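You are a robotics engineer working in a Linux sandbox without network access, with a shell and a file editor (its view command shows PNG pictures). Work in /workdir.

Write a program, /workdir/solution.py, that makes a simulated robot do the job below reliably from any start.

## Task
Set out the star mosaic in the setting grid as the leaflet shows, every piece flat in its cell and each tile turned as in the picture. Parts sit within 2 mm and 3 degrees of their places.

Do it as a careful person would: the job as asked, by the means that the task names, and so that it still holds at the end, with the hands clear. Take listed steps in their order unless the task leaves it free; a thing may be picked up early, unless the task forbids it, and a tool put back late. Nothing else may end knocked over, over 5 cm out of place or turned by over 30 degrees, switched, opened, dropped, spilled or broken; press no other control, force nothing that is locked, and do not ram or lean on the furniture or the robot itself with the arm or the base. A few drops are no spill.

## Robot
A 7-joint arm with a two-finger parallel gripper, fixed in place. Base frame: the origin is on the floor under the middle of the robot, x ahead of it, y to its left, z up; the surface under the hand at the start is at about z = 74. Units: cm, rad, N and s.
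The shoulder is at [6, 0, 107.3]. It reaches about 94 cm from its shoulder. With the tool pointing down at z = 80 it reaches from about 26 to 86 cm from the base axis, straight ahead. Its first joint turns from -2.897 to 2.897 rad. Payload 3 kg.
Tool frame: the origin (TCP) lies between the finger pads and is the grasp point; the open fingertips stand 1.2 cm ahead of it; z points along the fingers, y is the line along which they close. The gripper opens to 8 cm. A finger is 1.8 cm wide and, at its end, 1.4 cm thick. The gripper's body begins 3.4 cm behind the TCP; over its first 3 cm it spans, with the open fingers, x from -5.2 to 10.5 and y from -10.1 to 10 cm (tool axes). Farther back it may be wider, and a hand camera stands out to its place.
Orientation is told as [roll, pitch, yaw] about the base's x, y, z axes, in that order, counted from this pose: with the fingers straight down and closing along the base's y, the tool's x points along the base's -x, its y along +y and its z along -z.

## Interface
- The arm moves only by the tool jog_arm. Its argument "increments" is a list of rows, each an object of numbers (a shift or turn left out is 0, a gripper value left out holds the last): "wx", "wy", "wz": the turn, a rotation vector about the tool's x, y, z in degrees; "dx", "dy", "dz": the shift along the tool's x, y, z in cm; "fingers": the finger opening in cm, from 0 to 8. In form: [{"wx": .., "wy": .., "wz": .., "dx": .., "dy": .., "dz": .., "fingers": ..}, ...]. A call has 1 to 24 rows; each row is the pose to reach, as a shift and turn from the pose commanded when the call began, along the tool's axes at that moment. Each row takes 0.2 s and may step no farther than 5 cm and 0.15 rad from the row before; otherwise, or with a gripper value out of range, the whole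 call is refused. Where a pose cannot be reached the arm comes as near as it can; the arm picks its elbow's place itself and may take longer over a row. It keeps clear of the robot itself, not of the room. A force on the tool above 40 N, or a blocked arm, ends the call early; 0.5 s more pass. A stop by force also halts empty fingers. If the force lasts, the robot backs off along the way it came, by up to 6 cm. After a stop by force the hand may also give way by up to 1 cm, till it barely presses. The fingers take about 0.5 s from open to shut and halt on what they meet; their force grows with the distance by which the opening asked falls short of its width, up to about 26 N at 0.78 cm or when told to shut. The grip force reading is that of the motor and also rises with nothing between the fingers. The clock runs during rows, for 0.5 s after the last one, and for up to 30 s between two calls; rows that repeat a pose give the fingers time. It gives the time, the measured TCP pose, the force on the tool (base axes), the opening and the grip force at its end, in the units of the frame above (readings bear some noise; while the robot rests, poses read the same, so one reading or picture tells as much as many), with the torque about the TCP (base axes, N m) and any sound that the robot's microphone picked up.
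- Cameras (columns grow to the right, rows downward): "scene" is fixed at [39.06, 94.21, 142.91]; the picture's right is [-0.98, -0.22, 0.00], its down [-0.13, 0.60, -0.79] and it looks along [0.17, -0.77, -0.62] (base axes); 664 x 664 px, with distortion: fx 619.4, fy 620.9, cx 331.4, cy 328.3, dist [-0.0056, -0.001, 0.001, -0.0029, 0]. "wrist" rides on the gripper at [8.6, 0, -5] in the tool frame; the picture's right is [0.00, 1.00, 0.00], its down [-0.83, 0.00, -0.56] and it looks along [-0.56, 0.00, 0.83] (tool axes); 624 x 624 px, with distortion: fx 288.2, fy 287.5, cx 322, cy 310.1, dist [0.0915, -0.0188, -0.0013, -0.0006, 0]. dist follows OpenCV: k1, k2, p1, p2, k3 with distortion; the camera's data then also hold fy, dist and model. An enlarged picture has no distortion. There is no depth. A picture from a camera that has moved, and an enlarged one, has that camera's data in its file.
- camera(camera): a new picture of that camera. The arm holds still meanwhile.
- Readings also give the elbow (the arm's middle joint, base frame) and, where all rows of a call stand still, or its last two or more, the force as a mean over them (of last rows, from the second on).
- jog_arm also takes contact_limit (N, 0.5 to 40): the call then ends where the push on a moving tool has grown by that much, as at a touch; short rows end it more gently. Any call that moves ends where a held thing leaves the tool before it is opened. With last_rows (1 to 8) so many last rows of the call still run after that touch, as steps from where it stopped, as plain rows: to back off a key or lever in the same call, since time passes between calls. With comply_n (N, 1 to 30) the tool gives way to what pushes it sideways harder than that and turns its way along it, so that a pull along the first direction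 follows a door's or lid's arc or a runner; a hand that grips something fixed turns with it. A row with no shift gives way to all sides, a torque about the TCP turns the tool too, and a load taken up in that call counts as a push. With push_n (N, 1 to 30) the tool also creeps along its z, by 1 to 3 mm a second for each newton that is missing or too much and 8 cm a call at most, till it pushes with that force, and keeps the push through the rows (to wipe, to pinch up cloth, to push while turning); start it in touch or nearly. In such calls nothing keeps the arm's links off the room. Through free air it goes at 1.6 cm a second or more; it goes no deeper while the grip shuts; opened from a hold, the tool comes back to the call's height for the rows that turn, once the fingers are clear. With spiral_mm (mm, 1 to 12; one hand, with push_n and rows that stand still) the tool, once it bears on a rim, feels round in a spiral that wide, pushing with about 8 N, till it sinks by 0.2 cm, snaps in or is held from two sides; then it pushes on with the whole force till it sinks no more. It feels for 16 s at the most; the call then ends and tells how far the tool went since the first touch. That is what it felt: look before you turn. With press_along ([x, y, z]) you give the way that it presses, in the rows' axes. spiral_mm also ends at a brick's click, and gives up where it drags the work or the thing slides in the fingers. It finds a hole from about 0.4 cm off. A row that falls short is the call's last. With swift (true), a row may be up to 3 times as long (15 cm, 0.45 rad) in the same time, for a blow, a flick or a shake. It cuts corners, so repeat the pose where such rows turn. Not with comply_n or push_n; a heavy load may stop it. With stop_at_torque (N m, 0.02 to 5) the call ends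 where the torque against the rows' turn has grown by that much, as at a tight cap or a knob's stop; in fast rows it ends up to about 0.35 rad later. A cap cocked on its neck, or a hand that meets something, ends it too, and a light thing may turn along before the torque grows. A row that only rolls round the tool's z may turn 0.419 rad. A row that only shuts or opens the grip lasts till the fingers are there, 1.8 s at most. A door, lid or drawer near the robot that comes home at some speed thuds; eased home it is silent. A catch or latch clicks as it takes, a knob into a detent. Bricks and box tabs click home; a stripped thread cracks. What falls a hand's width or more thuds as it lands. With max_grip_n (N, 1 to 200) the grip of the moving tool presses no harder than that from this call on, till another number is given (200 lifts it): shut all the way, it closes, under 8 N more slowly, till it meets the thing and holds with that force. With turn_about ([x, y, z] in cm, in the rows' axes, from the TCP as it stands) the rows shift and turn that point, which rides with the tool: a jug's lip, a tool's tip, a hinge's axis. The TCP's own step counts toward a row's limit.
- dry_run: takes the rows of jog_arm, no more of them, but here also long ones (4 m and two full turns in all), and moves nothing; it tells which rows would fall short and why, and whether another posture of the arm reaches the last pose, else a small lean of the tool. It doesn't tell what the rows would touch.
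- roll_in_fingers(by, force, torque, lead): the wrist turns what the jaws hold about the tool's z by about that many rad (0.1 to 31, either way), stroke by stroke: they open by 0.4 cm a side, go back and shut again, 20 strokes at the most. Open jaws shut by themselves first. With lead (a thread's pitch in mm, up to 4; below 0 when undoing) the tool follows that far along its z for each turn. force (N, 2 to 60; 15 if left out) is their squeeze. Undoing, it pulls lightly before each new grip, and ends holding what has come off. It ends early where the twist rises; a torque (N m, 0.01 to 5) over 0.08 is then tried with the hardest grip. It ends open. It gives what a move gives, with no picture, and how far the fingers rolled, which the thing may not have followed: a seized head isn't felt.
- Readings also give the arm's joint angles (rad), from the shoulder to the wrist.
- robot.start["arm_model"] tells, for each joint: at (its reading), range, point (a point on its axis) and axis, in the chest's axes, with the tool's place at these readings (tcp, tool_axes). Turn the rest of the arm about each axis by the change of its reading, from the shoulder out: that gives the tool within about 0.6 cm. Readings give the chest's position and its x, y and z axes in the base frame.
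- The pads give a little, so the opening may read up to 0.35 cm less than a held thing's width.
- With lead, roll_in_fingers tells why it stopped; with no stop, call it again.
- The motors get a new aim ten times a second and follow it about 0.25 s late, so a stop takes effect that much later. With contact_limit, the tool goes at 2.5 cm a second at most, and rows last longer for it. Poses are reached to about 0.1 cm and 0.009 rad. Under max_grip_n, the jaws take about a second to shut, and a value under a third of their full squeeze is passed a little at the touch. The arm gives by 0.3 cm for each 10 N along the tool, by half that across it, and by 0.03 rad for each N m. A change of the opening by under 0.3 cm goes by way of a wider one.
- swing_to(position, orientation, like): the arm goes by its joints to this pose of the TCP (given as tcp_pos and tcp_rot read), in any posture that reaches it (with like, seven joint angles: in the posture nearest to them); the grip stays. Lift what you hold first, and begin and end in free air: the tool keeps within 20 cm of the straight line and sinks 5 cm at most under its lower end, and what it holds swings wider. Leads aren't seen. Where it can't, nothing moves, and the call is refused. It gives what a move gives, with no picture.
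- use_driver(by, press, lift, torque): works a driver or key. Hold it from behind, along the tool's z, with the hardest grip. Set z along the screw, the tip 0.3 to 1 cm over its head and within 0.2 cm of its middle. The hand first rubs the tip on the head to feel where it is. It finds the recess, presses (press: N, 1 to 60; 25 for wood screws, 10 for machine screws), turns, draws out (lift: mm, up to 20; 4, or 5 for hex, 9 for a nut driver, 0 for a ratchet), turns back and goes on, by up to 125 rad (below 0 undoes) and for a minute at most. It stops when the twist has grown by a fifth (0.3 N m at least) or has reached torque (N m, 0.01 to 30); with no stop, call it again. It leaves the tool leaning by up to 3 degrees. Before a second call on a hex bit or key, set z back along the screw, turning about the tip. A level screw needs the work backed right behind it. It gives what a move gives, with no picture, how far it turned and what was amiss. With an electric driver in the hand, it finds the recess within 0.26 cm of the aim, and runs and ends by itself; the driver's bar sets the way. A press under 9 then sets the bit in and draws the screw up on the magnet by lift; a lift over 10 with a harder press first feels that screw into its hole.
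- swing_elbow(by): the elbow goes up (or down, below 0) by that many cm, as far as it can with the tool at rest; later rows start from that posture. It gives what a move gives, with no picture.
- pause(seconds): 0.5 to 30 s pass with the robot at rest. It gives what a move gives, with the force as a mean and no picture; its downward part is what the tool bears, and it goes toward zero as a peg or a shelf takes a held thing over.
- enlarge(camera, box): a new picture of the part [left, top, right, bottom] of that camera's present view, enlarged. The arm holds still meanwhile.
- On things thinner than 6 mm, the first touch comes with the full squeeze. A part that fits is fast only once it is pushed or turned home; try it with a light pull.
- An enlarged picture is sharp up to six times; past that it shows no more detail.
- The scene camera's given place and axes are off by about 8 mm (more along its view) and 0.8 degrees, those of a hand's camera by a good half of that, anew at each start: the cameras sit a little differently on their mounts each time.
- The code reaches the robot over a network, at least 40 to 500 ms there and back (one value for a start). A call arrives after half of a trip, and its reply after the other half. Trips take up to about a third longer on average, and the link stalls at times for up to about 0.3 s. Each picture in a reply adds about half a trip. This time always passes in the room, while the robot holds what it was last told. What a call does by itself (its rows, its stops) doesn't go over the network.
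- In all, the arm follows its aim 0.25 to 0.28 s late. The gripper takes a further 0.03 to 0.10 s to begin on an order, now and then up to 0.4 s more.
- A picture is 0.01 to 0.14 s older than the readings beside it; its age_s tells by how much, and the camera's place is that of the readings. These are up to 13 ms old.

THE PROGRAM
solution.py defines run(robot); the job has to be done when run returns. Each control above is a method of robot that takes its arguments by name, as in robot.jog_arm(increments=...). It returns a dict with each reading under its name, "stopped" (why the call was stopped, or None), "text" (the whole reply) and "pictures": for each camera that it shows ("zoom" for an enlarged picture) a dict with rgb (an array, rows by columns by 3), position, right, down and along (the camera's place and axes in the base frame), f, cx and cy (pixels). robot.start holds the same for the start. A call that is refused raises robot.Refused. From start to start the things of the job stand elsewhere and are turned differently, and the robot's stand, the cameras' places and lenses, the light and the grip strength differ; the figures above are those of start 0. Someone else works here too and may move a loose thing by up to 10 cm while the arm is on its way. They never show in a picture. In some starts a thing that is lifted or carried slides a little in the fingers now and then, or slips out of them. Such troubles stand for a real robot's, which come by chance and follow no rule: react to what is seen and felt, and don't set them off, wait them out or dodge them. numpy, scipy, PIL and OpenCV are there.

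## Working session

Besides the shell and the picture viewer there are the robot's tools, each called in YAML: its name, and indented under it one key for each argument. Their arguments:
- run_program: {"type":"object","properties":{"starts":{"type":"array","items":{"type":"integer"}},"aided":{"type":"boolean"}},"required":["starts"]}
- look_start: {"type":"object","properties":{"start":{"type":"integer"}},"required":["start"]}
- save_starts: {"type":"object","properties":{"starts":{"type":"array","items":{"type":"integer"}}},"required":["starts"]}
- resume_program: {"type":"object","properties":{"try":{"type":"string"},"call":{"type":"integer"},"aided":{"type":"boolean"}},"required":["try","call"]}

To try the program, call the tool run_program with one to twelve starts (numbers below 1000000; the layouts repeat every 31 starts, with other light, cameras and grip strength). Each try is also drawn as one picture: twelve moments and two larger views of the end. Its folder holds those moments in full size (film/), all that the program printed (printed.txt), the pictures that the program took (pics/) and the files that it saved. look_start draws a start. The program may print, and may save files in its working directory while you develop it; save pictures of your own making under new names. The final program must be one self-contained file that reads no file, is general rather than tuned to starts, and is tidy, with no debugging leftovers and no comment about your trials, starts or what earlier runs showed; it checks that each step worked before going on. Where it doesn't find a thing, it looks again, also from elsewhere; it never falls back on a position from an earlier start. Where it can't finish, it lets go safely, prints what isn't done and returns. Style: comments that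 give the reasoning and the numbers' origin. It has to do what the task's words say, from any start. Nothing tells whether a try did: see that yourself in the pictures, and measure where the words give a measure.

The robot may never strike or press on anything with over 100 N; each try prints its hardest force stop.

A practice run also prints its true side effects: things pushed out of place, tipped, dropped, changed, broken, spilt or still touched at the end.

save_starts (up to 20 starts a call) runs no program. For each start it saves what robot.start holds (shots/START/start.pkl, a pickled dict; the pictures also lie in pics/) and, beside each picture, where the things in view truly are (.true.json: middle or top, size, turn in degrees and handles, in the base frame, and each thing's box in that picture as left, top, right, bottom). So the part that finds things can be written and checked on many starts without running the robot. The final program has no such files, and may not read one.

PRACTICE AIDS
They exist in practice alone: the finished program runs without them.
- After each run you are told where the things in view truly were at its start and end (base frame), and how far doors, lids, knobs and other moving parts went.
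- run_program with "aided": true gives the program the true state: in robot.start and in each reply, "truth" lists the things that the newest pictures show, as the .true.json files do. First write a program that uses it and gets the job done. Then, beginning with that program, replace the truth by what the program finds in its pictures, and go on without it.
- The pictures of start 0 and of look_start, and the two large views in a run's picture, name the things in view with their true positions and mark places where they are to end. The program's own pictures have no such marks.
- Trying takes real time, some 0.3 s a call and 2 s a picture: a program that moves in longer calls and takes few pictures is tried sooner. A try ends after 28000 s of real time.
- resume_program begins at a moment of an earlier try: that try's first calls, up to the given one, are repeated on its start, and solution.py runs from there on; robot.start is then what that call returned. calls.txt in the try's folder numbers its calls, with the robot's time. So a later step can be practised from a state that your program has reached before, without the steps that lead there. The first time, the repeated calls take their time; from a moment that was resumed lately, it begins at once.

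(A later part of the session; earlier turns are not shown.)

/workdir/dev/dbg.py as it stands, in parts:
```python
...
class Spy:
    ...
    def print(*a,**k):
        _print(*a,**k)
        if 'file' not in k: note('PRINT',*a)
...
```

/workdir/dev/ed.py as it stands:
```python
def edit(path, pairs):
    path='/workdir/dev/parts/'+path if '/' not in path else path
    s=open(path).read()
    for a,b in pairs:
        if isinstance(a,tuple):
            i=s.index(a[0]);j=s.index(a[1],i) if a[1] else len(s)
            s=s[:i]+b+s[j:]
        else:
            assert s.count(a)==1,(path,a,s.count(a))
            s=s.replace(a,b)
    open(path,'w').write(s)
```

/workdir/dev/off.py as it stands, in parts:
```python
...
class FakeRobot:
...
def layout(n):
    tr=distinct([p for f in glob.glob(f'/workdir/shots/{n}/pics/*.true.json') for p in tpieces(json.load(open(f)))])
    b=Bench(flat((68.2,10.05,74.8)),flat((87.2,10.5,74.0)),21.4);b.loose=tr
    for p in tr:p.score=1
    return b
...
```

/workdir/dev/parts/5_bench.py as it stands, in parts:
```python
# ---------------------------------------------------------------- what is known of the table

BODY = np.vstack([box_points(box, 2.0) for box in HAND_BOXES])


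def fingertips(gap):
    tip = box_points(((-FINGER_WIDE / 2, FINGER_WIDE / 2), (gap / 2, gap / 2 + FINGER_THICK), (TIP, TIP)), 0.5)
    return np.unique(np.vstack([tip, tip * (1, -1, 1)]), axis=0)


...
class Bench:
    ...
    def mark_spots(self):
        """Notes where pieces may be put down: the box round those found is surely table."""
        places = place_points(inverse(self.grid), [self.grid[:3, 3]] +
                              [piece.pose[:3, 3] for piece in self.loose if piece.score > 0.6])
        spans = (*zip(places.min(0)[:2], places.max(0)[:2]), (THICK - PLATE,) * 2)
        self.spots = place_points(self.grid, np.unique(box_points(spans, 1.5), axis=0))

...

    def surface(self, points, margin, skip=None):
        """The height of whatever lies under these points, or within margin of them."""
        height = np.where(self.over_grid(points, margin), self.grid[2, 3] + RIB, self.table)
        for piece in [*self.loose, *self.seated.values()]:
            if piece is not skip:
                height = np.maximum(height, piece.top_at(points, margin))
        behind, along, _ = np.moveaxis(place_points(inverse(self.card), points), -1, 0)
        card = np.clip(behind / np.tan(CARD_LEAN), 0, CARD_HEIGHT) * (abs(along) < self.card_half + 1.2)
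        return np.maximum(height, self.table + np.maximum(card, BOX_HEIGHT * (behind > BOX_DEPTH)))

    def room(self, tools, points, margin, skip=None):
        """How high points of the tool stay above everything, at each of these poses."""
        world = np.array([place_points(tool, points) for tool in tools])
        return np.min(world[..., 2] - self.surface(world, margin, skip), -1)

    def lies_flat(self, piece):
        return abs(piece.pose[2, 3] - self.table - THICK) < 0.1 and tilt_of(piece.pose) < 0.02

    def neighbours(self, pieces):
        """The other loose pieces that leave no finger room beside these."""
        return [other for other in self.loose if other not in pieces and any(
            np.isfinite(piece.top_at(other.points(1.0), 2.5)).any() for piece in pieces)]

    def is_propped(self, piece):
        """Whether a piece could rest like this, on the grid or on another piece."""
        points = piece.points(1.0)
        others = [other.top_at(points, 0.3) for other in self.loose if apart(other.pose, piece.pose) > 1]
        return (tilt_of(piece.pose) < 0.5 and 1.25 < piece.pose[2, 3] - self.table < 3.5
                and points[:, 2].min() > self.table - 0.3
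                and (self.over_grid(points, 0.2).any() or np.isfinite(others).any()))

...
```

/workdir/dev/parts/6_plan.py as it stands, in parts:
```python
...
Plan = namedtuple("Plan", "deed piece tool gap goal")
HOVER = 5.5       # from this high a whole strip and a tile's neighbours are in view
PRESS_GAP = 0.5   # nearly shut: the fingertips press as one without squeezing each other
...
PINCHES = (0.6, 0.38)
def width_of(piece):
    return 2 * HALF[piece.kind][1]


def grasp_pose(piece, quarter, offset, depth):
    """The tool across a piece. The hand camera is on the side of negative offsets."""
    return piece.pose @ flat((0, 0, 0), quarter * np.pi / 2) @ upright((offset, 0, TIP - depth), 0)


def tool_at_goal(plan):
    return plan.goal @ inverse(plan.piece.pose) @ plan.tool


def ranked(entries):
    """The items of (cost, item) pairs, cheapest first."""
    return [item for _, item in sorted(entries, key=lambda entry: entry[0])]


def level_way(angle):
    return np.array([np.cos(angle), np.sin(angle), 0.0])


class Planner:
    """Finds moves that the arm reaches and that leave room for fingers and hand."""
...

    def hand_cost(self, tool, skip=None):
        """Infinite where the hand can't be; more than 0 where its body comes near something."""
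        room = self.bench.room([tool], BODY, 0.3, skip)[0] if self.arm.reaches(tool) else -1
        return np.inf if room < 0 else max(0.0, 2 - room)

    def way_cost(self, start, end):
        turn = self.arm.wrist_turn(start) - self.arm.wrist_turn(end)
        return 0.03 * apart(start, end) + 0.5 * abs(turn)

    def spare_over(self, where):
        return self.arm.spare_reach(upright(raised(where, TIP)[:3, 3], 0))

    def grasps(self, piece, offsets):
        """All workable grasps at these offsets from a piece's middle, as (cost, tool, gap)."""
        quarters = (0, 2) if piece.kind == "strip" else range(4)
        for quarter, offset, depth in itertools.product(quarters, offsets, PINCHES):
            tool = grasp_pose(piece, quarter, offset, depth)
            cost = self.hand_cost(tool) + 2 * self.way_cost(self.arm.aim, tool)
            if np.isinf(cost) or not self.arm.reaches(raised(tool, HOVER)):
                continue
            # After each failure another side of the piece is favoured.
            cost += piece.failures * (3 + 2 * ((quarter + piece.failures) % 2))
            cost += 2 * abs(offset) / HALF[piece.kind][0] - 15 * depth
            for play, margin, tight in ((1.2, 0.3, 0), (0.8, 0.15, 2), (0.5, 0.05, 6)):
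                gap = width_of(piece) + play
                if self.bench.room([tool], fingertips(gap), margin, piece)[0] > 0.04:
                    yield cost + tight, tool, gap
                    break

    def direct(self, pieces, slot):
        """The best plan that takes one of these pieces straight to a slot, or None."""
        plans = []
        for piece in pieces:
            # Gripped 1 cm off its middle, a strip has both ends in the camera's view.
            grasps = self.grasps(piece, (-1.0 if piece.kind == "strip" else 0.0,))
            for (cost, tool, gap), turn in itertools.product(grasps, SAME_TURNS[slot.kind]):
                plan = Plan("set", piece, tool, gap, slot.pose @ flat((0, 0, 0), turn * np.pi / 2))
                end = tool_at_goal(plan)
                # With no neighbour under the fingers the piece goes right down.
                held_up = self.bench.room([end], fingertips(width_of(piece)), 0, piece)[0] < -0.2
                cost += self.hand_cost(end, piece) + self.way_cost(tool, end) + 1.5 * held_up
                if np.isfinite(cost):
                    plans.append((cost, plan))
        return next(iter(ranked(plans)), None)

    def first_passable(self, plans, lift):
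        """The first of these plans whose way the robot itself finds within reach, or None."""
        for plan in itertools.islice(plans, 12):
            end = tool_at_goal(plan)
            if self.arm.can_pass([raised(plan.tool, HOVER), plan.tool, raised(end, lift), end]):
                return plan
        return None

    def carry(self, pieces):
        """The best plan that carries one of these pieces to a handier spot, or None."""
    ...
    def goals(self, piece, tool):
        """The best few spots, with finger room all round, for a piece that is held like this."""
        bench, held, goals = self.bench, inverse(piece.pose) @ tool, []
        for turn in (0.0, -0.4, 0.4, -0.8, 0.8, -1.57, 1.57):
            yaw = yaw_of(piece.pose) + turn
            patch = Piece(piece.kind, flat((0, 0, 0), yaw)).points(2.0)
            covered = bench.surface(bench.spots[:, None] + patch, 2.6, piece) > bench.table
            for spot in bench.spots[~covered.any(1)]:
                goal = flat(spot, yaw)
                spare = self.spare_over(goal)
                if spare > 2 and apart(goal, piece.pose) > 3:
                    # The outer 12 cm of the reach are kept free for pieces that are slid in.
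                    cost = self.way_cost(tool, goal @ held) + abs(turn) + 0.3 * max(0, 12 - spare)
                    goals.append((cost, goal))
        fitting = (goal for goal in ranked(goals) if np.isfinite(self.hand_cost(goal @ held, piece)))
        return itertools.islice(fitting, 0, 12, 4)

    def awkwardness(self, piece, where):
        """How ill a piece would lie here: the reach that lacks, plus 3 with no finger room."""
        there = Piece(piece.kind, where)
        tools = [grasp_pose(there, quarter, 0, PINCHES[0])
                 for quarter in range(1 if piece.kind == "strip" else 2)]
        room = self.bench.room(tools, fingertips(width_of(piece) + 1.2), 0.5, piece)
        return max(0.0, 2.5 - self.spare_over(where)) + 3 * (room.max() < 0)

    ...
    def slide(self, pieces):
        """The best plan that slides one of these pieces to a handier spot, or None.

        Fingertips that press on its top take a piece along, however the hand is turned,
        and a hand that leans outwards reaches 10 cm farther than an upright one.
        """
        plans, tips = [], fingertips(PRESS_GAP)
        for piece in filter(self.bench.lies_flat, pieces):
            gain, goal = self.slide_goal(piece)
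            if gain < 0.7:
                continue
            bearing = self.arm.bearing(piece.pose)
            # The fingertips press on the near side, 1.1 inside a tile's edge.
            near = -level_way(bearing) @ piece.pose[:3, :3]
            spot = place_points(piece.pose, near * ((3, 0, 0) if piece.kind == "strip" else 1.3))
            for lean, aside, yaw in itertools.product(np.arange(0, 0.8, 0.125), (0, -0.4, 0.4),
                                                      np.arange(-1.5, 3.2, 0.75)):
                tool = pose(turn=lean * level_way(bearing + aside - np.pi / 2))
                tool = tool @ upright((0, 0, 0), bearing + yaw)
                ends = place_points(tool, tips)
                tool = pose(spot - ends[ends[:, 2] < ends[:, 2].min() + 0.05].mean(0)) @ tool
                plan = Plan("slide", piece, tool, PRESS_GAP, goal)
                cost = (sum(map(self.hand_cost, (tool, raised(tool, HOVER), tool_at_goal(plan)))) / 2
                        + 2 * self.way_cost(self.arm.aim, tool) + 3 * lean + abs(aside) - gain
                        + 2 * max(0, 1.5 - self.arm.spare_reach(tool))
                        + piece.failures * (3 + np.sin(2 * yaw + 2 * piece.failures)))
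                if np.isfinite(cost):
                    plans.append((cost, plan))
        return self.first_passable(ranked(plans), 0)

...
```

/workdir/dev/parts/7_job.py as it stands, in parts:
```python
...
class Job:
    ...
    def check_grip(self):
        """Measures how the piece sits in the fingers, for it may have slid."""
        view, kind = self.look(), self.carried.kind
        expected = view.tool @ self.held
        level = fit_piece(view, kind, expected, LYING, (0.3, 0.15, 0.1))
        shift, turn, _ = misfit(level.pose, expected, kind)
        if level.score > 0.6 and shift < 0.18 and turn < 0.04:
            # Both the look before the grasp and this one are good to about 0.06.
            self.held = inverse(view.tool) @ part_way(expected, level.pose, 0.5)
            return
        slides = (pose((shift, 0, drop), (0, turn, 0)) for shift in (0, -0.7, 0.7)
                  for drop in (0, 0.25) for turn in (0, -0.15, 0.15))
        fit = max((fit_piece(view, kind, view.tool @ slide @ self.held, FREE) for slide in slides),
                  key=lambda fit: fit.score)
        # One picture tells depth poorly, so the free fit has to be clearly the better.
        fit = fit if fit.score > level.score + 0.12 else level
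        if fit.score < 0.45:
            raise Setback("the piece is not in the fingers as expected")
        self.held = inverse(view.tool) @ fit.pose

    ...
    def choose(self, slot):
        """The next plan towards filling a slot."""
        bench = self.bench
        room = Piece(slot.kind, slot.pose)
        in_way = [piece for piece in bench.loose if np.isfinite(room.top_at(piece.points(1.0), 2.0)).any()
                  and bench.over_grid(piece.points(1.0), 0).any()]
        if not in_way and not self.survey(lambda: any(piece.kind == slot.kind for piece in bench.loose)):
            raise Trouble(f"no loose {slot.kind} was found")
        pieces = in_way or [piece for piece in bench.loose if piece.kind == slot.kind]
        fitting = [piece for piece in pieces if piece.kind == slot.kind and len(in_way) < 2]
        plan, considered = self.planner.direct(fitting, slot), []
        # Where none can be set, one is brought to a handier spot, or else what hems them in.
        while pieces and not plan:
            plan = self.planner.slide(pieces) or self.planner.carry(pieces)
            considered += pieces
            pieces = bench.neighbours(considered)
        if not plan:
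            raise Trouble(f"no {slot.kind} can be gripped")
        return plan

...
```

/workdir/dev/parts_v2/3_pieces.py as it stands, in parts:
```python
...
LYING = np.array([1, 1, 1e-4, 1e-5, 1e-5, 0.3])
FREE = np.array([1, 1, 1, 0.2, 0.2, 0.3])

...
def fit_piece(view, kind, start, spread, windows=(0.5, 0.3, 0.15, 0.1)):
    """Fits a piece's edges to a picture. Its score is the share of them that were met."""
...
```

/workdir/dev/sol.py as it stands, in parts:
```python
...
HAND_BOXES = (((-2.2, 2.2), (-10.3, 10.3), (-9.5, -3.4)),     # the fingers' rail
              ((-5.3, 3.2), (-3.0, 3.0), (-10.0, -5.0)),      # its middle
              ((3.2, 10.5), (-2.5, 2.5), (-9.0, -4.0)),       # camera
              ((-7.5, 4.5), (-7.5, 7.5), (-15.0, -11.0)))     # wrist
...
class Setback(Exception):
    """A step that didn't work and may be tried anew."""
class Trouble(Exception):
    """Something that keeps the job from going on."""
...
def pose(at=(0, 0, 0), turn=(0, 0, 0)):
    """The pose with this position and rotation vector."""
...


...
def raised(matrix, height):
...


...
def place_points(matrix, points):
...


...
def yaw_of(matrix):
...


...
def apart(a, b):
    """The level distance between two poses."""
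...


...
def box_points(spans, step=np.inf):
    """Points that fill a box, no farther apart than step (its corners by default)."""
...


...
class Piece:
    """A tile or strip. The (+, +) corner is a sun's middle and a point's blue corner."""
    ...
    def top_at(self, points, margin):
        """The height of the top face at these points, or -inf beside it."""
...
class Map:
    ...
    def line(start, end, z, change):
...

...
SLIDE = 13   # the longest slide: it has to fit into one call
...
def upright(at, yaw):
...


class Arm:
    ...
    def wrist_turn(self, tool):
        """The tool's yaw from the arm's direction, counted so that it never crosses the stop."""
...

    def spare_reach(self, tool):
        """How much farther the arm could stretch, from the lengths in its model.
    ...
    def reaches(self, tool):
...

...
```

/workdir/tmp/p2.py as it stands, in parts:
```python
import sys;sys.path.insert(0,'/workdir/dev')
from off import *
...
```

View /workdir/tmp/a.png

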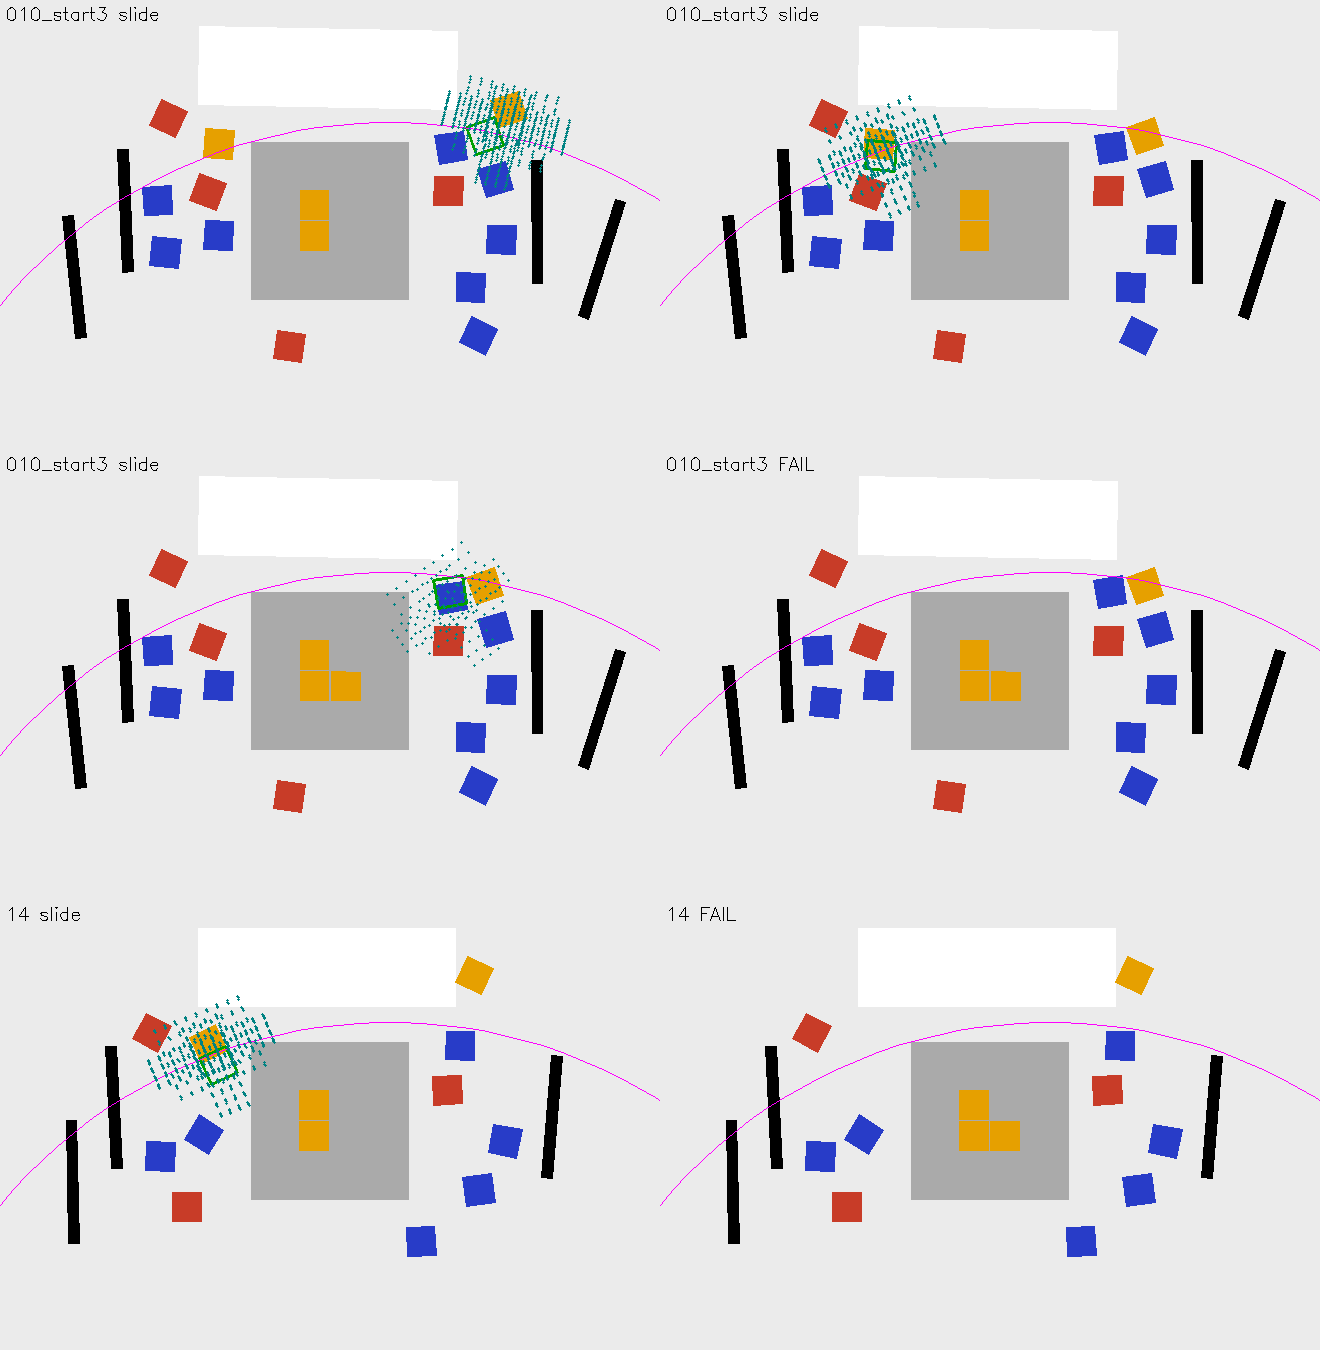

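View /workdir/shots/14/pics/000_scene.png

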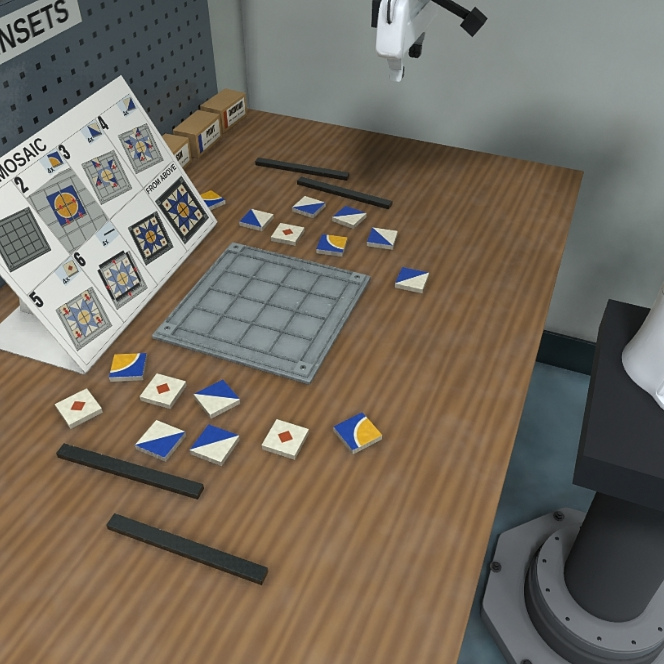

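```bash
cd /workdir; python - <<'EOF'
import sys;sys.path.insert(0,'/workdir/dev')
from ed import edit
edit('5_bench.py',[
("def surface(self, points, margin, skip=None):","def surface(self, points, margin, skip=()):"),
("if piece is not skip:","if piece not in skip:"),
("def room(self, tools, points, margin, skip=None):","def room(self, tools, points, margin, skip=()):"),
(("    def neighbours(self","    def is_propped("),
'''    def pieces_at(self, points, margin):
        return {piece for piece in self.loose if np.isfinite(piece.top_at(points, margin)).any()}

    def pieces_on(self, piece):
        return {other for other in self.pieces_at(piece.points(1.0), -0.2)
                if other.pose[2, 3] > piece.pose[2, 3] + 0.3}

'''),
("        others = [other.top_at(points, 0.3) for other in self.loose if apart(other.pose, piece.pose) > 1]\n",
 "        props = [other for other in self.pieces_at(points, 0.3) if apart(other.pose, piece.pose) > 1]\n"),
("or np.isfinite(others).any()))","or bool(props)))"),
])
edit('6_plan.py',[
("def hand_cost(self, tool, skip=None):","def hand_cost(self, tool, skip=()):"),
('''        quarters = (0, 2) if piece.kind == "strip" else range(4)
        for quarter, offset, depth in itertools.product(quarters, offsets, PINCHES):
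''','''        if self.bench.pieces_on(piece):
            return
        for quarter, offset, depth in itertools.product(quarters_of(piece), offsets, PINCHES):
'''),
("def grasp_pose(","""def quarters_of(piece):
    return (0, 2) if piece.kind == "strip" else range(4)


def grasp_pose("""),
("fingertips(gap), margin, piece)","fingertips(gap), margin, [piece])"),
("0, piece)[0] < -0.2","0, [piece])[0] < -0.2"),
("self.hand_cost(end, piece)","self.hand_cost(end, [piece])"),
("patch, 2.6, piece)","patch, 2.6, [piece])"),
("self.hand_cost(goal @ held, piece)","self.hand_cost(goal @ held, [piece])"),
(("    def awkwardness(","            bearing = self.arm.bearing(piece.pose)"),
'''    def grips_at(self, piece, where):
        """For each grip of a piece lying here: its cost and the loose pieces in its way."""
        bench, tips = self.bench, fingertips(width_of(piece) + 1.2)
        lack = 2 * max(0.0, 2.5 - self.spare_over(where))
        yield lack + 8, set()   # no grip at all, as yet
        for quarter in quarters_of(piece):
            tool = grasp_pose(Piece(piece.kind, where), quarter, 0, PINCHES[1])
            if self.arm.reaches(tool) and bench.room([tool], tips, 0.3, bench.loose)[0] > 0:
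                yield lack + self.hand_cost(tool, bench.loose), bench.pieces_at(place_points(tool, tips), 0.6)

    def slide_goal(self, piece):
        """Where to slide a piece so that it can be gripped, and which pieces must go first."""
        bench, points, on_it = self.bench, piece.points(0.8), self.bench.pieces_on(piece)
        # What is close by already does not bar a slide away from it.
        points = points[bench.surface(points, 0.5, [piece]) <= bench.table]
        places = [(-1.0, piece.pose, on_it)]
        for angle in yaw_of(piece.pose) + np.arange(24 * bench.lies_flat(piece)) * np.pi / 12:
            in_way = on_it
            for distance in range(1, SLIDE + 1):
                shift = distance * level_way(angle)
                goal = pose(shift) @ piece.pose
                if (bench.surface(points + shift, 0.5, bench.loose).max(initial=0) > bench.table
                        or np.linalg.norm(bench.spots - goal[:3, 3], axis=1).min() > 4):
                    break
                in_way = in_way | bench.pieces_at(points + shift, 0.5)
                # A strip follows best along its length.
                across = abs(shift @ piece.pose[:3, 1]) * (piece.kind == "strip")
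                places.append((0.1 * distance + 0.3 * across, goal, in_way))
        options = []
        for cost, goal, in_way in places:
            for grip_cost, crowd in self.grips_at(piece, goal):
                first = (in_way | crowd) - {piece}
                options.append((cost + grip_cost + 1.5 * len(first), (goal, first)))
        return ranked(options)[0]

    def fetch(self, pieces):
        """A plan that makes one of these pieces handier, or else one that is in their way."""
        considered = set()
        while pieces:
            goals = {piece: self.slide_goal(piece) for piece in pieces}
            free = [(piece, goal) for piece, (goal, first) in goals.items()
                    if not first and goal is not piece.pose]
            plan = self.slide(free) or self.carry(pieces)
            if plan:
                return plan
            considered.update(pieces)
            pieces = [piece for piece in self.bench.loose if piece not in considered
                      and any(piece in first for _, first in goals.values())]
        return None

    def slide(self, moves):
        """The best plan that slides one of these pieces to its goal, or None.

        Fingertips that press on its top take a piece along, however the hand is turned,
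        and a hand that leans outwards reaches 10 cm farther than an upright one.
        """
        plans, tips = [], fingertips(PRESS_GAP)
        for piece, goal in moves:
'''),
(" + abs(aside) - gain\n"," + abs(aside)\n"),
])
edit('7_job.py',[
(("        plan, considered = self","        if not plan:\n            raise Trouble(f\"no {slot.kind} can"),
"        plan = self.planner.direct(fitting, slot) or self.planner.fetch(pieces)\n"),
])
EOF
dev/build.sh; python tmp/p2.py 010_start3 14 010_start1 010_start2  8  16
cat > tmp/p3.py <<'EOF'
import sys;sys.path.insert(0,'/workdir/dev')
from off import *
b=layout(14);j=Job(FakeRobot());j.bench=b;b.mark_spots();pl=Planner(j.arm,b);arm=j.arm
piece=max(b.loose,key=lambda p:p.pose[0,3]);tips=fingertips(.5)
bearing=arm.bearing(piece.pose);res=[]
near = -level_way(bearing) @ piece.pose[:3, :3]
spot = place_points(piece.pose, near *1.3)
for lean, aside, yaw in itertools.product(np.arange(.4, 1.0, 0.05), np.arange(-.8,.81,.2),np.arange(-1.75, 3.4, 0.25)):
    tool = pose(turn=lean * level_way(bearing + aside - np.pi / 2))@ upright((0, 0, 0), bearing + yaw)
    ends = place_points(tool, tips)
    tool = pose(spot - ends[ends[:, 2] < ends[:, 2].min() + 0.05].mean(0)) @ tool
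    res.append((lean,aside,yaw,arm.spare_reach(tool),*b.room([tool,raised(tool,HOVER)],BODY,.3),arm.wrist_turn(tool)))
res=np.array(res);k=np.argsort(-np.minimum(res[:,3]-.3,res[:,4]))
print(res[k[:25]])
EOF
python tmp/p3.py
```

```text
010_start3
   4.9s
   sun: carry sun (81,29)->(58,29) lean 0.00 turn -0.4 sp 0.4 room 3.7
   sun: carry point (80,-10)->(65,-9) lean 0.00 turn 0.3 sp 4.2 room 3.7
   sun: slide sun (87,-20)->(81,-17) lean 0.38 turn 0.8 sp 2.5 room 2.5
   diamond: slide diamond (85,37)->(75,33) lean 0.62 turn 3.0 sp 1.7 room 3.2
14
   sun: slide sun (81,30)->(77,29) lean 0.13 turn 0.0 sp 1.4 room 4.1
   FAIL no sun can be gripped
010_start1
   4.9s
   sun: carry sun (80,28)->(54,37) lean 0.00 turn -0.4 sp 0.6 room 3.7
   sun: carry point (82,-11)->(65,-9) lean 0.00 turn 0.1 sp 2.1 room 3.7
   sun: slide sun (90,-17)->(81,-13) lean 0.50 turn -0.0 sp 1.6 room 1.2
   diamond: slide diamond (85,38)->(74,35) lean 0.62 turn 3.0 sp 1.6 room 3.2
   strip: slide strip (75,45)->(68,45) lean 0.25 turn -0.0 sp 2.6 room 3.7
   strip: slide strip (80,-32)->(75,-34) lean 0.13 turn -1.5 sp 1.4 room 4.2
010_start2
   3.1s
   sun: carry sun (81,29)->(57,28) lean 0.00 turn -0.4 sp 0.4 room 3.7
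   point: slide point (85,-8)->(82,-8) lean 0.25 turn 3.0 sp 5.0 room 3.2
   diamond: slide diamond (82,38)->(74,36) lean 0.37 turn 0.0 sp 1.8 room 2.3
   strip: slide strip (73,46)->(68,45) lean 0.13 turn -1.5 sp 1.7 room 3.9
8
   4.0s
   sun: slide sun (82,29)->(78,27) lean 0.13 turn 0.0 sp 1.4 room 3.7
   sun: slide sun (92,-15)->(80,-20) lean 0.75 turn 3.0 sp 2.4 room 0.6
   point: carry point (80,-12)->(70,-17) lean 0.00 turn 0.2 sp 3.9 room 3.7
   diamond: slide diamond (84,40)->(73,37) lean 0.62 turn -0.8 sp 1.2 room 0.7
   strip: slide strip (71,48)->(66,47) lean 0.13 turn 1.5 sp 1.5 room 4.0
   strip: slide strip (75,53)->(62,52) lean 0.50 turn 3.0 sp 1.3 room 3.5
16
   3.4s
   sun: slide sun (83,29)->(77,29) lean 0.25 turn 0.0 sp 2.3 room 2.4
   sun: slide sun (91,-18)->(80,-19) lean 0.63 turn 3.0 sp 1.8 room 0.7
   point: slide point (84,-12)->(82,-10) lean 0.00 turn 0.0 sp 2.3 room 4.3
   point: carry point (82,-10)->(67,-9) lean 0.00 turn 0.1 sp 2.5 room 3.7
   diamond: slide diamond (82,38)->(75,34) lean 0.38 turn 0.0 sp 1.7 room 2.3
[[ 0.9    0.2    3.25   2.836  1.262  6.762  3.236]
 [ 0.7    0.6    3.25   1.31   1.15   6.65   3.237]
 [ 0.85   0.4    3.25   2.769  0.996  6.496  3.236]
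 [ 0.85   0.2    3.     2.642  0.939  6.439  2.986]
 [ 0.9    0.4    3.25   2.927  0.936  6.436  3.236]
 [ 0.95   0.2    3.25   2.825  0.925  6.425  3.236]
 [ 0.75   0.6    3.25   1.632  0.801  6.301  3.238]
 [ 0.95   0.4    3.25   3.047  0.64   6.14   3.237]
 [ 0.9    0.2    3.     2.71   0.63   6.13   2.986]
 [ 0.75   0.4    3.     2.052  0.567  6.067  2.988]
 [ 0.8    0.6    3.25   1.914  0.454  5.954  3.239]
 [ 0.7    0.4    3.     1.738  0.444  5.944  2.988]
 [ 0.8    0.2    3.     2.51   0.428  5.928  2.985]
 [ 0.6    0.2    0.75   0.729  0.42   5.92   0.759]
 [ 0.95  -0.     3.25   2.443  0.348  5.848  3.265]
 [ 0.95   0.2    3.     2.721  0.322  5.822  2.986]
 [ 0.8    0.4    3.     2.315  0.207  5.707  2.989]
 [ 0.7    0.6    3.     0.978  0.137  5.637  2.99 ]
 [ 0.65  -0.     0.75   1.346  0.135  5.635  0.757]
 [ 0.85   0.6    3.25   2.159  0.107  5.607  3.239]
 [ 0.9   -0.     3.25   2.525  0.087  5.587  3.265]
 [ 0.7   -0.     0.75   1.687  0.079  5.579  0.757]
 [ 0.65   0.4    1.     0.619  0.054  5.554  1.006]
 [ 0.85   0.2    3.25   2.79   0.02   5.52   3.235]
 [ 0.55   0.6    0.25   0.309  0.165  5.665  0.234]]
```

```bash
cd /workdir; python - <<'EOF'
import sys;sys.path.insert(0,'/workdir/dev')
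from ed import edit
edit('5_bench.py',[
("BODY = np.vstack([box_points(box, 2.0) for box in HAND_BOXES])\n",
'''def box_edges(spans, step):
    points = box_points(spans, step)
    return points[np.sum((points == points.min(0)) | (points == points.max(0)), 1) >= 2]


BODY = np.vstack([box_edges(box, 1.0) for box in HAND_BOXES])
'''),
("self.card_half + 1.2)","self.card_half + 0.7)"),
("# ---------------------------------------------------------------- what is known of the table\n\n","# ---------------------------------------------------------------- what is known of the table\n\n"),
])
edit('6_plan.py',[
("def level_way(",'''def pressing_pose(piece, way, lean, yaw):
    """The tool leaning this way, its lowest fingertip edge on the near side of a piece's top."""
    tool = pose(turn=lean * level_way(way - np.pi / 2)) @ upright((0, 0, 0), yaw)
    tips = place_points(tool, fingertips(PRESS_GAP))
    lowest = tips[tips[:, 2] < tips[:, 2].min() + 0.05].mean(0)
    # The spot is 1.1 inside a tile's edge, and on a strip's middle line.
    near = -level_way(way) @ piece.pose[:3, :3] * ((3, 0, 0) if piece.kind == "strip" else 1.3)
    return pose(place_points(piece.pose, near) - lowest) @ tool


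def level_way('''),
(("        plans, tips = [], fingertips(PRESS_GAP)","        return self.first_passable(ranked(plans), 0)"),
'''        plans = []
        # Beyond a lean of 0.8 the arm's wrist would come within 3 cm of the pieces.
        for (piece, goal), lean, aside, turn in itertools.product(
                moves, np.arange(0, 0.81, 0.1), (0, -0.3, 0.3, -0.6, 0.6), np.arange(-1.6, 3.3, 0.4)):
            bearing = self.arm.bearing(piece.pose)
            tool = pressing_pose(piece, bearing + aside, lean, bearing + turn)
            plan = Plan("slide", piece, tool, PRESS_GAP, goal)
            cost = (2 * self.way_cost(self.arm.aim, tool) + 3 * lean + abs(aside)
                    + 2 * max(0, 1.5 - self.arm.spare_reach(tool))
                    + piece.failures * (3 + np.sin(2 * turn + 2 * piece.failures)))
            for station in (tool, tool_at_goal(plan), raised(tool, HOVER)):
                cost += self.hand_cost(station) if np.isfinite(cost) else 0
            if np.isfinite(cost):
                plans.append((cost, plan))
'''),
])
EOF
dev/build.sh; python tmp/p2.py 14 8 16 7 11 1 3 5 6 19 4 | grep -v "lean 0.[0-3]"
```

```text
14
   4.2s
   sun: slide sun (92,-14)->(81,-15) lean 0.80 turn 3.2 sp 2.6 room 1.6
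   diamond: slide diamond (83,40)->(73,37) lean 0.60 turn 2.8 sp 2.1 room 2.5
8
   5.3s
   sun: slide sun (92,-15)->(80,-20) lean 0.70 turn 3.2 sp 2.4 room 1.8
   diamond: slide diamond (84,40)->(73,37) lean 0.60 turn 3.2 sp 1.6 room 3.6
   strip: slide strip (75,53)->(62,52) lean 0.50 turn 3.2 sp 1.5 room 3.3
16
   5.5s
   sun: slide sun (91,-18)->(80,-19) lean 0.60 turn 3.2 sp 2.0 room 1.5
   diamond: slide diamond (82,38)->(75,34) lean 0.40 turn -0.4 sp 1.6 room 2.2
7
   5.9s
   sun: slide sun (90,-18)->(80,-16) lean 0.50 turn 3.2 sp 1.9 room 1.6
   diamond: slide diamond (81,42)->(73,37) lean 0.40 turn -0.0 sp 1.1 room 2.1
11
   6.3s
   sun: slide sun (91,-17)->(80,-18) lean 0.60 turn 3.2 sp 2.3 room 2.0
   diamond: slide diamond (82,38)->(74,37) lean 0.40 turn -0.4 sp 1.9 room 2.2
1
   6.4s
   sun: slide sun (90,-17)->(80,-18) lean 0.60 turn 3.2 sp 2.8 room 2.9
   diamond: slide diamond (85,38)->(74,35) lean 0.60 turn 3.2 sp 1.4 room 2.8
3
   5.1s
   diamond: slide diamond (85,37)->(75,33) lean 0.60 turn 3.2 sp 1.5 room 3.3
5
   7.9s
   diamond: slide diamond (82,39)->(73,36) lean 0.40 turn -0.0 sp 1.8 room 2.1
   strip: slide strip (76,47)->(67,46) lean 0.40 turn 1.6 sp 2.6 room 1.8
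   strip: slide strip (75,55)->(63,51) lean 0.60 turn 3.2 sp 1.7 room 2.9
6
   5.2s
   diamond: slide diamond (84,40)->(73,37) lean 0.70 turn 3.2 sp 1.7 room 2.8
19
   8.4s
   diamond: slide diamond (84,39)->(73,36) lean 0.50 turn -0.4 sp 0.3 room 1.8
4
   7.3s
   diamond: slide diamond (85,38)->(74,36) lean 0.60 turn 2.8 sp 1.4 room 2.5
   strip: slide strip (74,51)->(62,52) lean 0.40 turn 2.8 sp 1.5 room 3.6
```

```bash
cd /workdir; python - <<'EOF'
import sys;sys.path.insert(0,'/workdir/dev')
from ed import edit
edit('3_pieces.py',[
("FREE = np.array","SUNK = np.array([0.03, 0.03, 1, 1e-5, 1e-5, 0.01])\nFREE = np.array"),
])
edit('7_job.py',[
(("        # One picture tells depth poorly","        if fit.score < 0.45:\n            raise Setback(\"the piece is not in"),
'''        sunk = fit_piece(view, kind, raised(expected, -0.2), SUNK)
        # One picture tells depth poorly, so the free fit has to be clearly the best.
        fit = ranked([(-level.score, level), (-sunk.score, sunk), (0.12 - fit.score, fit)])[0]
'''),
])
EOF
dev/build.sh dbg
```

```text
(no output)
```

run_program:
  starts: [45,32,34]
  aided: true

```text
start 45: the program ran to its end; ended at 1077 s after 507 calls; force stops 0; side effects: none; picture: runs/012_start45/film.png
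truly, at the start (base frame, cm): sun mosaic tile middle [45.3, 29.4, 74.5], turned -36.0 degrees; point mosaic tile middle [48.1, -5.2, 74.5], turned 93.0 degrees; point mosaic tile middle [65.9, 31.0, 74.5], turned 58.0 degrees; diamond mosaic tile middle [82.9, 39.7, 74.5], turned -119.0 degrees; border strip middle [58.0, 52.9, 74.5], turned 1.0 degrees; sun mosaic tile middle [64.5, -9.4, 74.5], turned 9.0 degrees; point mosaic tile middle [62.2, 38.3, 74.5], turned 88.0 degrees; point mosaic tile middle [56.7, -14.8, 74.5], turned -172.0 degrees; diamond mosaic tile middle [53.9, 33.9, 74.5], turned 0.0 degrees; border strip middle [70.4, 46.0, 74.5], turned 3.0 degrees; sun mosaic tile middle [81.0, 30.3, 74.5], turned 115.0 degrees; point mosaic tile middle [80.7, -11.7, 74.5], turned 179.0 degrees; point mosaic tile middle [64.8, -19.2, 74.5], turned 79.0 degrees; diamond mosaic tile middle [73.3, -9.6, 74.5], turned -87.0 degrees; border strip middle [68.9, -27.0, 74.5], turned -5.0 degrees; sun mosaic tile middle [92.4, -14.1, 74.5], turned 64.0 degrees
truly, at the end (base frame, cm): sun mosaic tile middle [70.8, 12.6, 75.3], turned 0.0 degrees; point mosaic tile middle [70.8, 2.2, 75.3], turned -180.0 degrees; point mosaic tile middle [60.4, 7.4, 75.3], turned 90.0 degrees; diamond mosaic tile middle [76.0, 2.2, 75.3], turned -180.0 degrees; border strip middle [68.2, 21.5, 75.3], turned 0.0 degrees; sun mosaic tile middle [65.6, 12.6, 75.3], turned 90.0 degrees; point mosaic tile middle [70.8, 17.8, 75.3], turned 90.0 degrees; point mosaic tile middle [76.0, 12.6, 75.3], turned -90.0 degrees; diamond mosaic tile middle [60.4, 17.8, 75.3], turned 0.0 degrees; border strip middle [56.7, 10.0, 75.3], turned -90.0 degrees; sun mosaic tile middle [65.6,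 7.4, 75.3], turned -179.0 degrees; point mosaic tile middle [65.6, 2.2, 75.3], turned -90.0 degrees; point mosaic tile middle [76.0, 7.4, 75.3], turned 0.0 degrees; diamond mosaic tile middle [76.0, 17.8, 75.3], turned -90.0 degrees; border strip middle [79.7, 10.0, 75.3], turned 90.0 degrees; sun mosaic tile middle [70.8, 7.4, 75.3], turned -90.0 degrees
The mosaic is set out.
robot time 1077.1 cpu 129 pics 91

start 32: the program ran to its end; ended at 1653 s after 932 calls; force stops 0; side effects: none; picture: runs/012_start32/film.png
truly, at the start (base frame, cm): sun mosaic tile middle [48.9, 39.6, 74.5], turned 16.0 degrees; point mosaic tile middle [50.4, -18.0, 74.5], turned 105.0 degrees; point mosaic tile middle [63.3, 31.4, 74.5], turned 99.0 degrees; diamond mosaic tile middle [84.8, 38.3, 74.5], turned -103.0 degrees; border strip middle [64.6, 52.1, 74.5], turned -11.0 degrees; sun mosaic tile middle [65.7, -8.6, 74.5], turned 14.0 degrees; point mosaic tile middle [62.2, 39.0, 74.5], turned 105.0 degrees; point mosaic tile middle [44.8, -0.2, 74.5], turned -179.0 degrees; diamond mosaic tile middle [55.7, 28.5, 74.5], turned 5.0 degrees; border strip middle [75.4, 45.4, 74.5], turned 4.0 degrees; sun mosaic tile middle [80.0, 28.3, 74.5], turned 86.0 degrees; point mosaic tile middle [82.5, -10.7, 74.5], turned 177.0 degrees; point mosaic tile middle [66.3, -18.7, 74.5], turned 83.0 degrees; diamond mosaic tile middle [73.1, -7.7, 74.5], turned -94.0 degrees; border strip middle [71.7, -24.5, 74.5], turned 2.0 degrees; sun mosaic tile middle [90.4, -16.6, 74.5], turned 68.0 degrees
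truly, at the end (base frame, cm): sun mosaic tile middle [65.6, 12.6, 75.3], turned 89.0 degrees; point mosaic tile middle [70.8, 17.8, 75.3], turned 90.0 degrees; point mosaic tile middle [65.6, 17.8, 75.3], turned 0.0 degrees; diamond mosaic tile middle [76.0, 2.2, 75.3], turned -91.0 degrees; border strip middle [64.6, 52.1, 74.5], turned -11.0 degrees; sun mosaic tile middle [70.8, 12.6, 75.3], turned 0.0 degrees; point mosaic tile middle [60.4, 7.4, 75.3], turned 90.0 degrees; point mosaic tile middle [76.0, 12.6, 75.3], turned -89.0 degrees; diamond mosaic tile middle [60.4, 17.8, 75.3], turned 0.0 degrees; border strip middle [75.4, 45.4, 74.5], turned 4.0 degrees; sun mosaic tile middle [65.6, 7.4, 75.3], turned -180.0 degrees; point mosaic tile middle [65.6, 2.2, 75.3], turned -90.0 degrees; point mosaic tile middle [70.8, 2.2, 75.3], turned 180.0 degrees; diamond mosaic tile middle [60.4, 2.2, 75.3], turned -90.0 degrees; border strip middle [79.6, 7.6, 75.6], turned 90.0 degrees; sun mosaic tile middle [70.8, 7.4, 75.3], turned -90.0 degrees
step 6, strip 1: the piece does not settle into its cell
step 6, strip 1: no piece stays where it was seen
step 6, strip 1: no piece stays where it was seen
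step 6, strip 1: no piece stays where it was seen
step 6, strip 1: no piece stays where it was seen
step 6, strip 1: no piece stays where it was seen
step 6, strip 1: no piece stays where it was seen
step 6, strip 1: no piece stays where it was seen
step 6, strip 1: no piece stays where it was seen
step 6, strip 1: no piece stays where it was seen
step 6, strip 1: no piece stays where it was seen
step 6, strip 1: no piece stays where it was seen
step 6, strip 1: no piece stays where it was seen
step 6, strip 1: no piece stays where it was seen
step 6, strip 1: no piece stays where it was seen
step 6, strip 1: no piece stays where it was seen
Not done (step 6, strip 1 did not succeed): step 6, strip 1; step 6, strip 2; step 6, strip 3; step 6, strip 4
robot time 1652.6 cpu 597 pics 236

start 34: the program ran to its end; ended at 754 s after 392 calls; force stops 0; side effects: none; picture: runs/012_start34/film.png
truly, at the start (base frame, cm): sun mosaic tile middle [52.0, 39.6, 74.5], turned -12.0 degrees; point mosaic tile middle [49.0, -14.7, 74.5], turned 64.0 degrees; point mosaic tile middle [65.8, 28.5, 74.5], turned 88.0 degrees; diamond mosaic tile middle [85.3, 36.9, 74.5], turned -115.0 degrees; border strip middle [58.6, 52.6, 74.5], turned 6.0 degrees; sun mosaic tile middle [66.3, -11.6, 74.5], turned -6.0 degrees; point mosaic tile middle [62.9, 37.5, 74.5], turned 84.0 degrees; point mosaic tile middle [57.1, -13.4, 74.5], turned 178.0 degrees; diamond mosaic tile middle [47.3, 16.7, 74.5], turned -8.0 degrees; border strip middle [69.9, 44.2, 74.5], turned 2.0 degrees; sun mosaic tile middle [81.0, 28.5, 74.5], turned 86.0 degrees; point mosaic tile middle [80.4, -10.2, 74.5], turned -170.0 degrees; point mosaic tile middle [65.0, -18.6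, 74.5], turned 89.0 degrees; diamond mosaic tile middle [73.2, -9.7, 74.5], turned -91.0 degrees; border strip middle [68.0, -24.5, 74.5], turned 0.0 degrees; sun mosaic tile middle [86.8, -19.7, 74.5], turned 108.0 degrees
truly, at the end (base frame, cm): sun mosaic tile middle [70.8, 12.6, 75.3], turned 0.0 degrees; point mosaic tile middle [70.8, 17.8, 75.3], turned 90.0 degrees; point mosaic tile middle [76.0, 12.6, 75.3], turned -90.0 degrees; diamond mosaic tile middle [76.0, 2.2, 75.3], turned 180.0 degrees; border strip middle [58.6, 52.6, 74.5], turned 6.0 degrees; sun mosaic tile middle [65.6, 12.6, 75.3], turned 91.0 degrees; point mosaic tile middle [60.4, 7.4, 75.3], turned 90.0 degrees; point mosaic tile middle [70.8, 2.2, 75.3], turned 180.0 degrees; diamond mosaic tile middle [60.4, 2.2, 75.3], turned 0.0 degrees; border strip middle [79.7, 10.0, 75.3], turned -90.0 degrees; sun mosaic tile middle [65.6, 7.4, 75.3], turned -180.0 degrees; point mosaic tile middle [65.6, 2.2, 75.3], turned -90.0 degrees; point mosaic tile middle [76.0, 7.4, 75.3], turned 0.0 degrees; diamond mosaic tile middle [76.0, 17.8, 75.3], turned -90.0 degrees; border strip middle [68.0, -24.5, 74.5], turned 0.0 degrees; sun mosaic tile middle [70.8, 7.4, 75.3], turned -90.0 degrees
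Not done (no strip can be gripped): step 6, strip 2; step 6, strip 3; step 6, strip 4
robot time 754.1 cpu 68 pics 67
```

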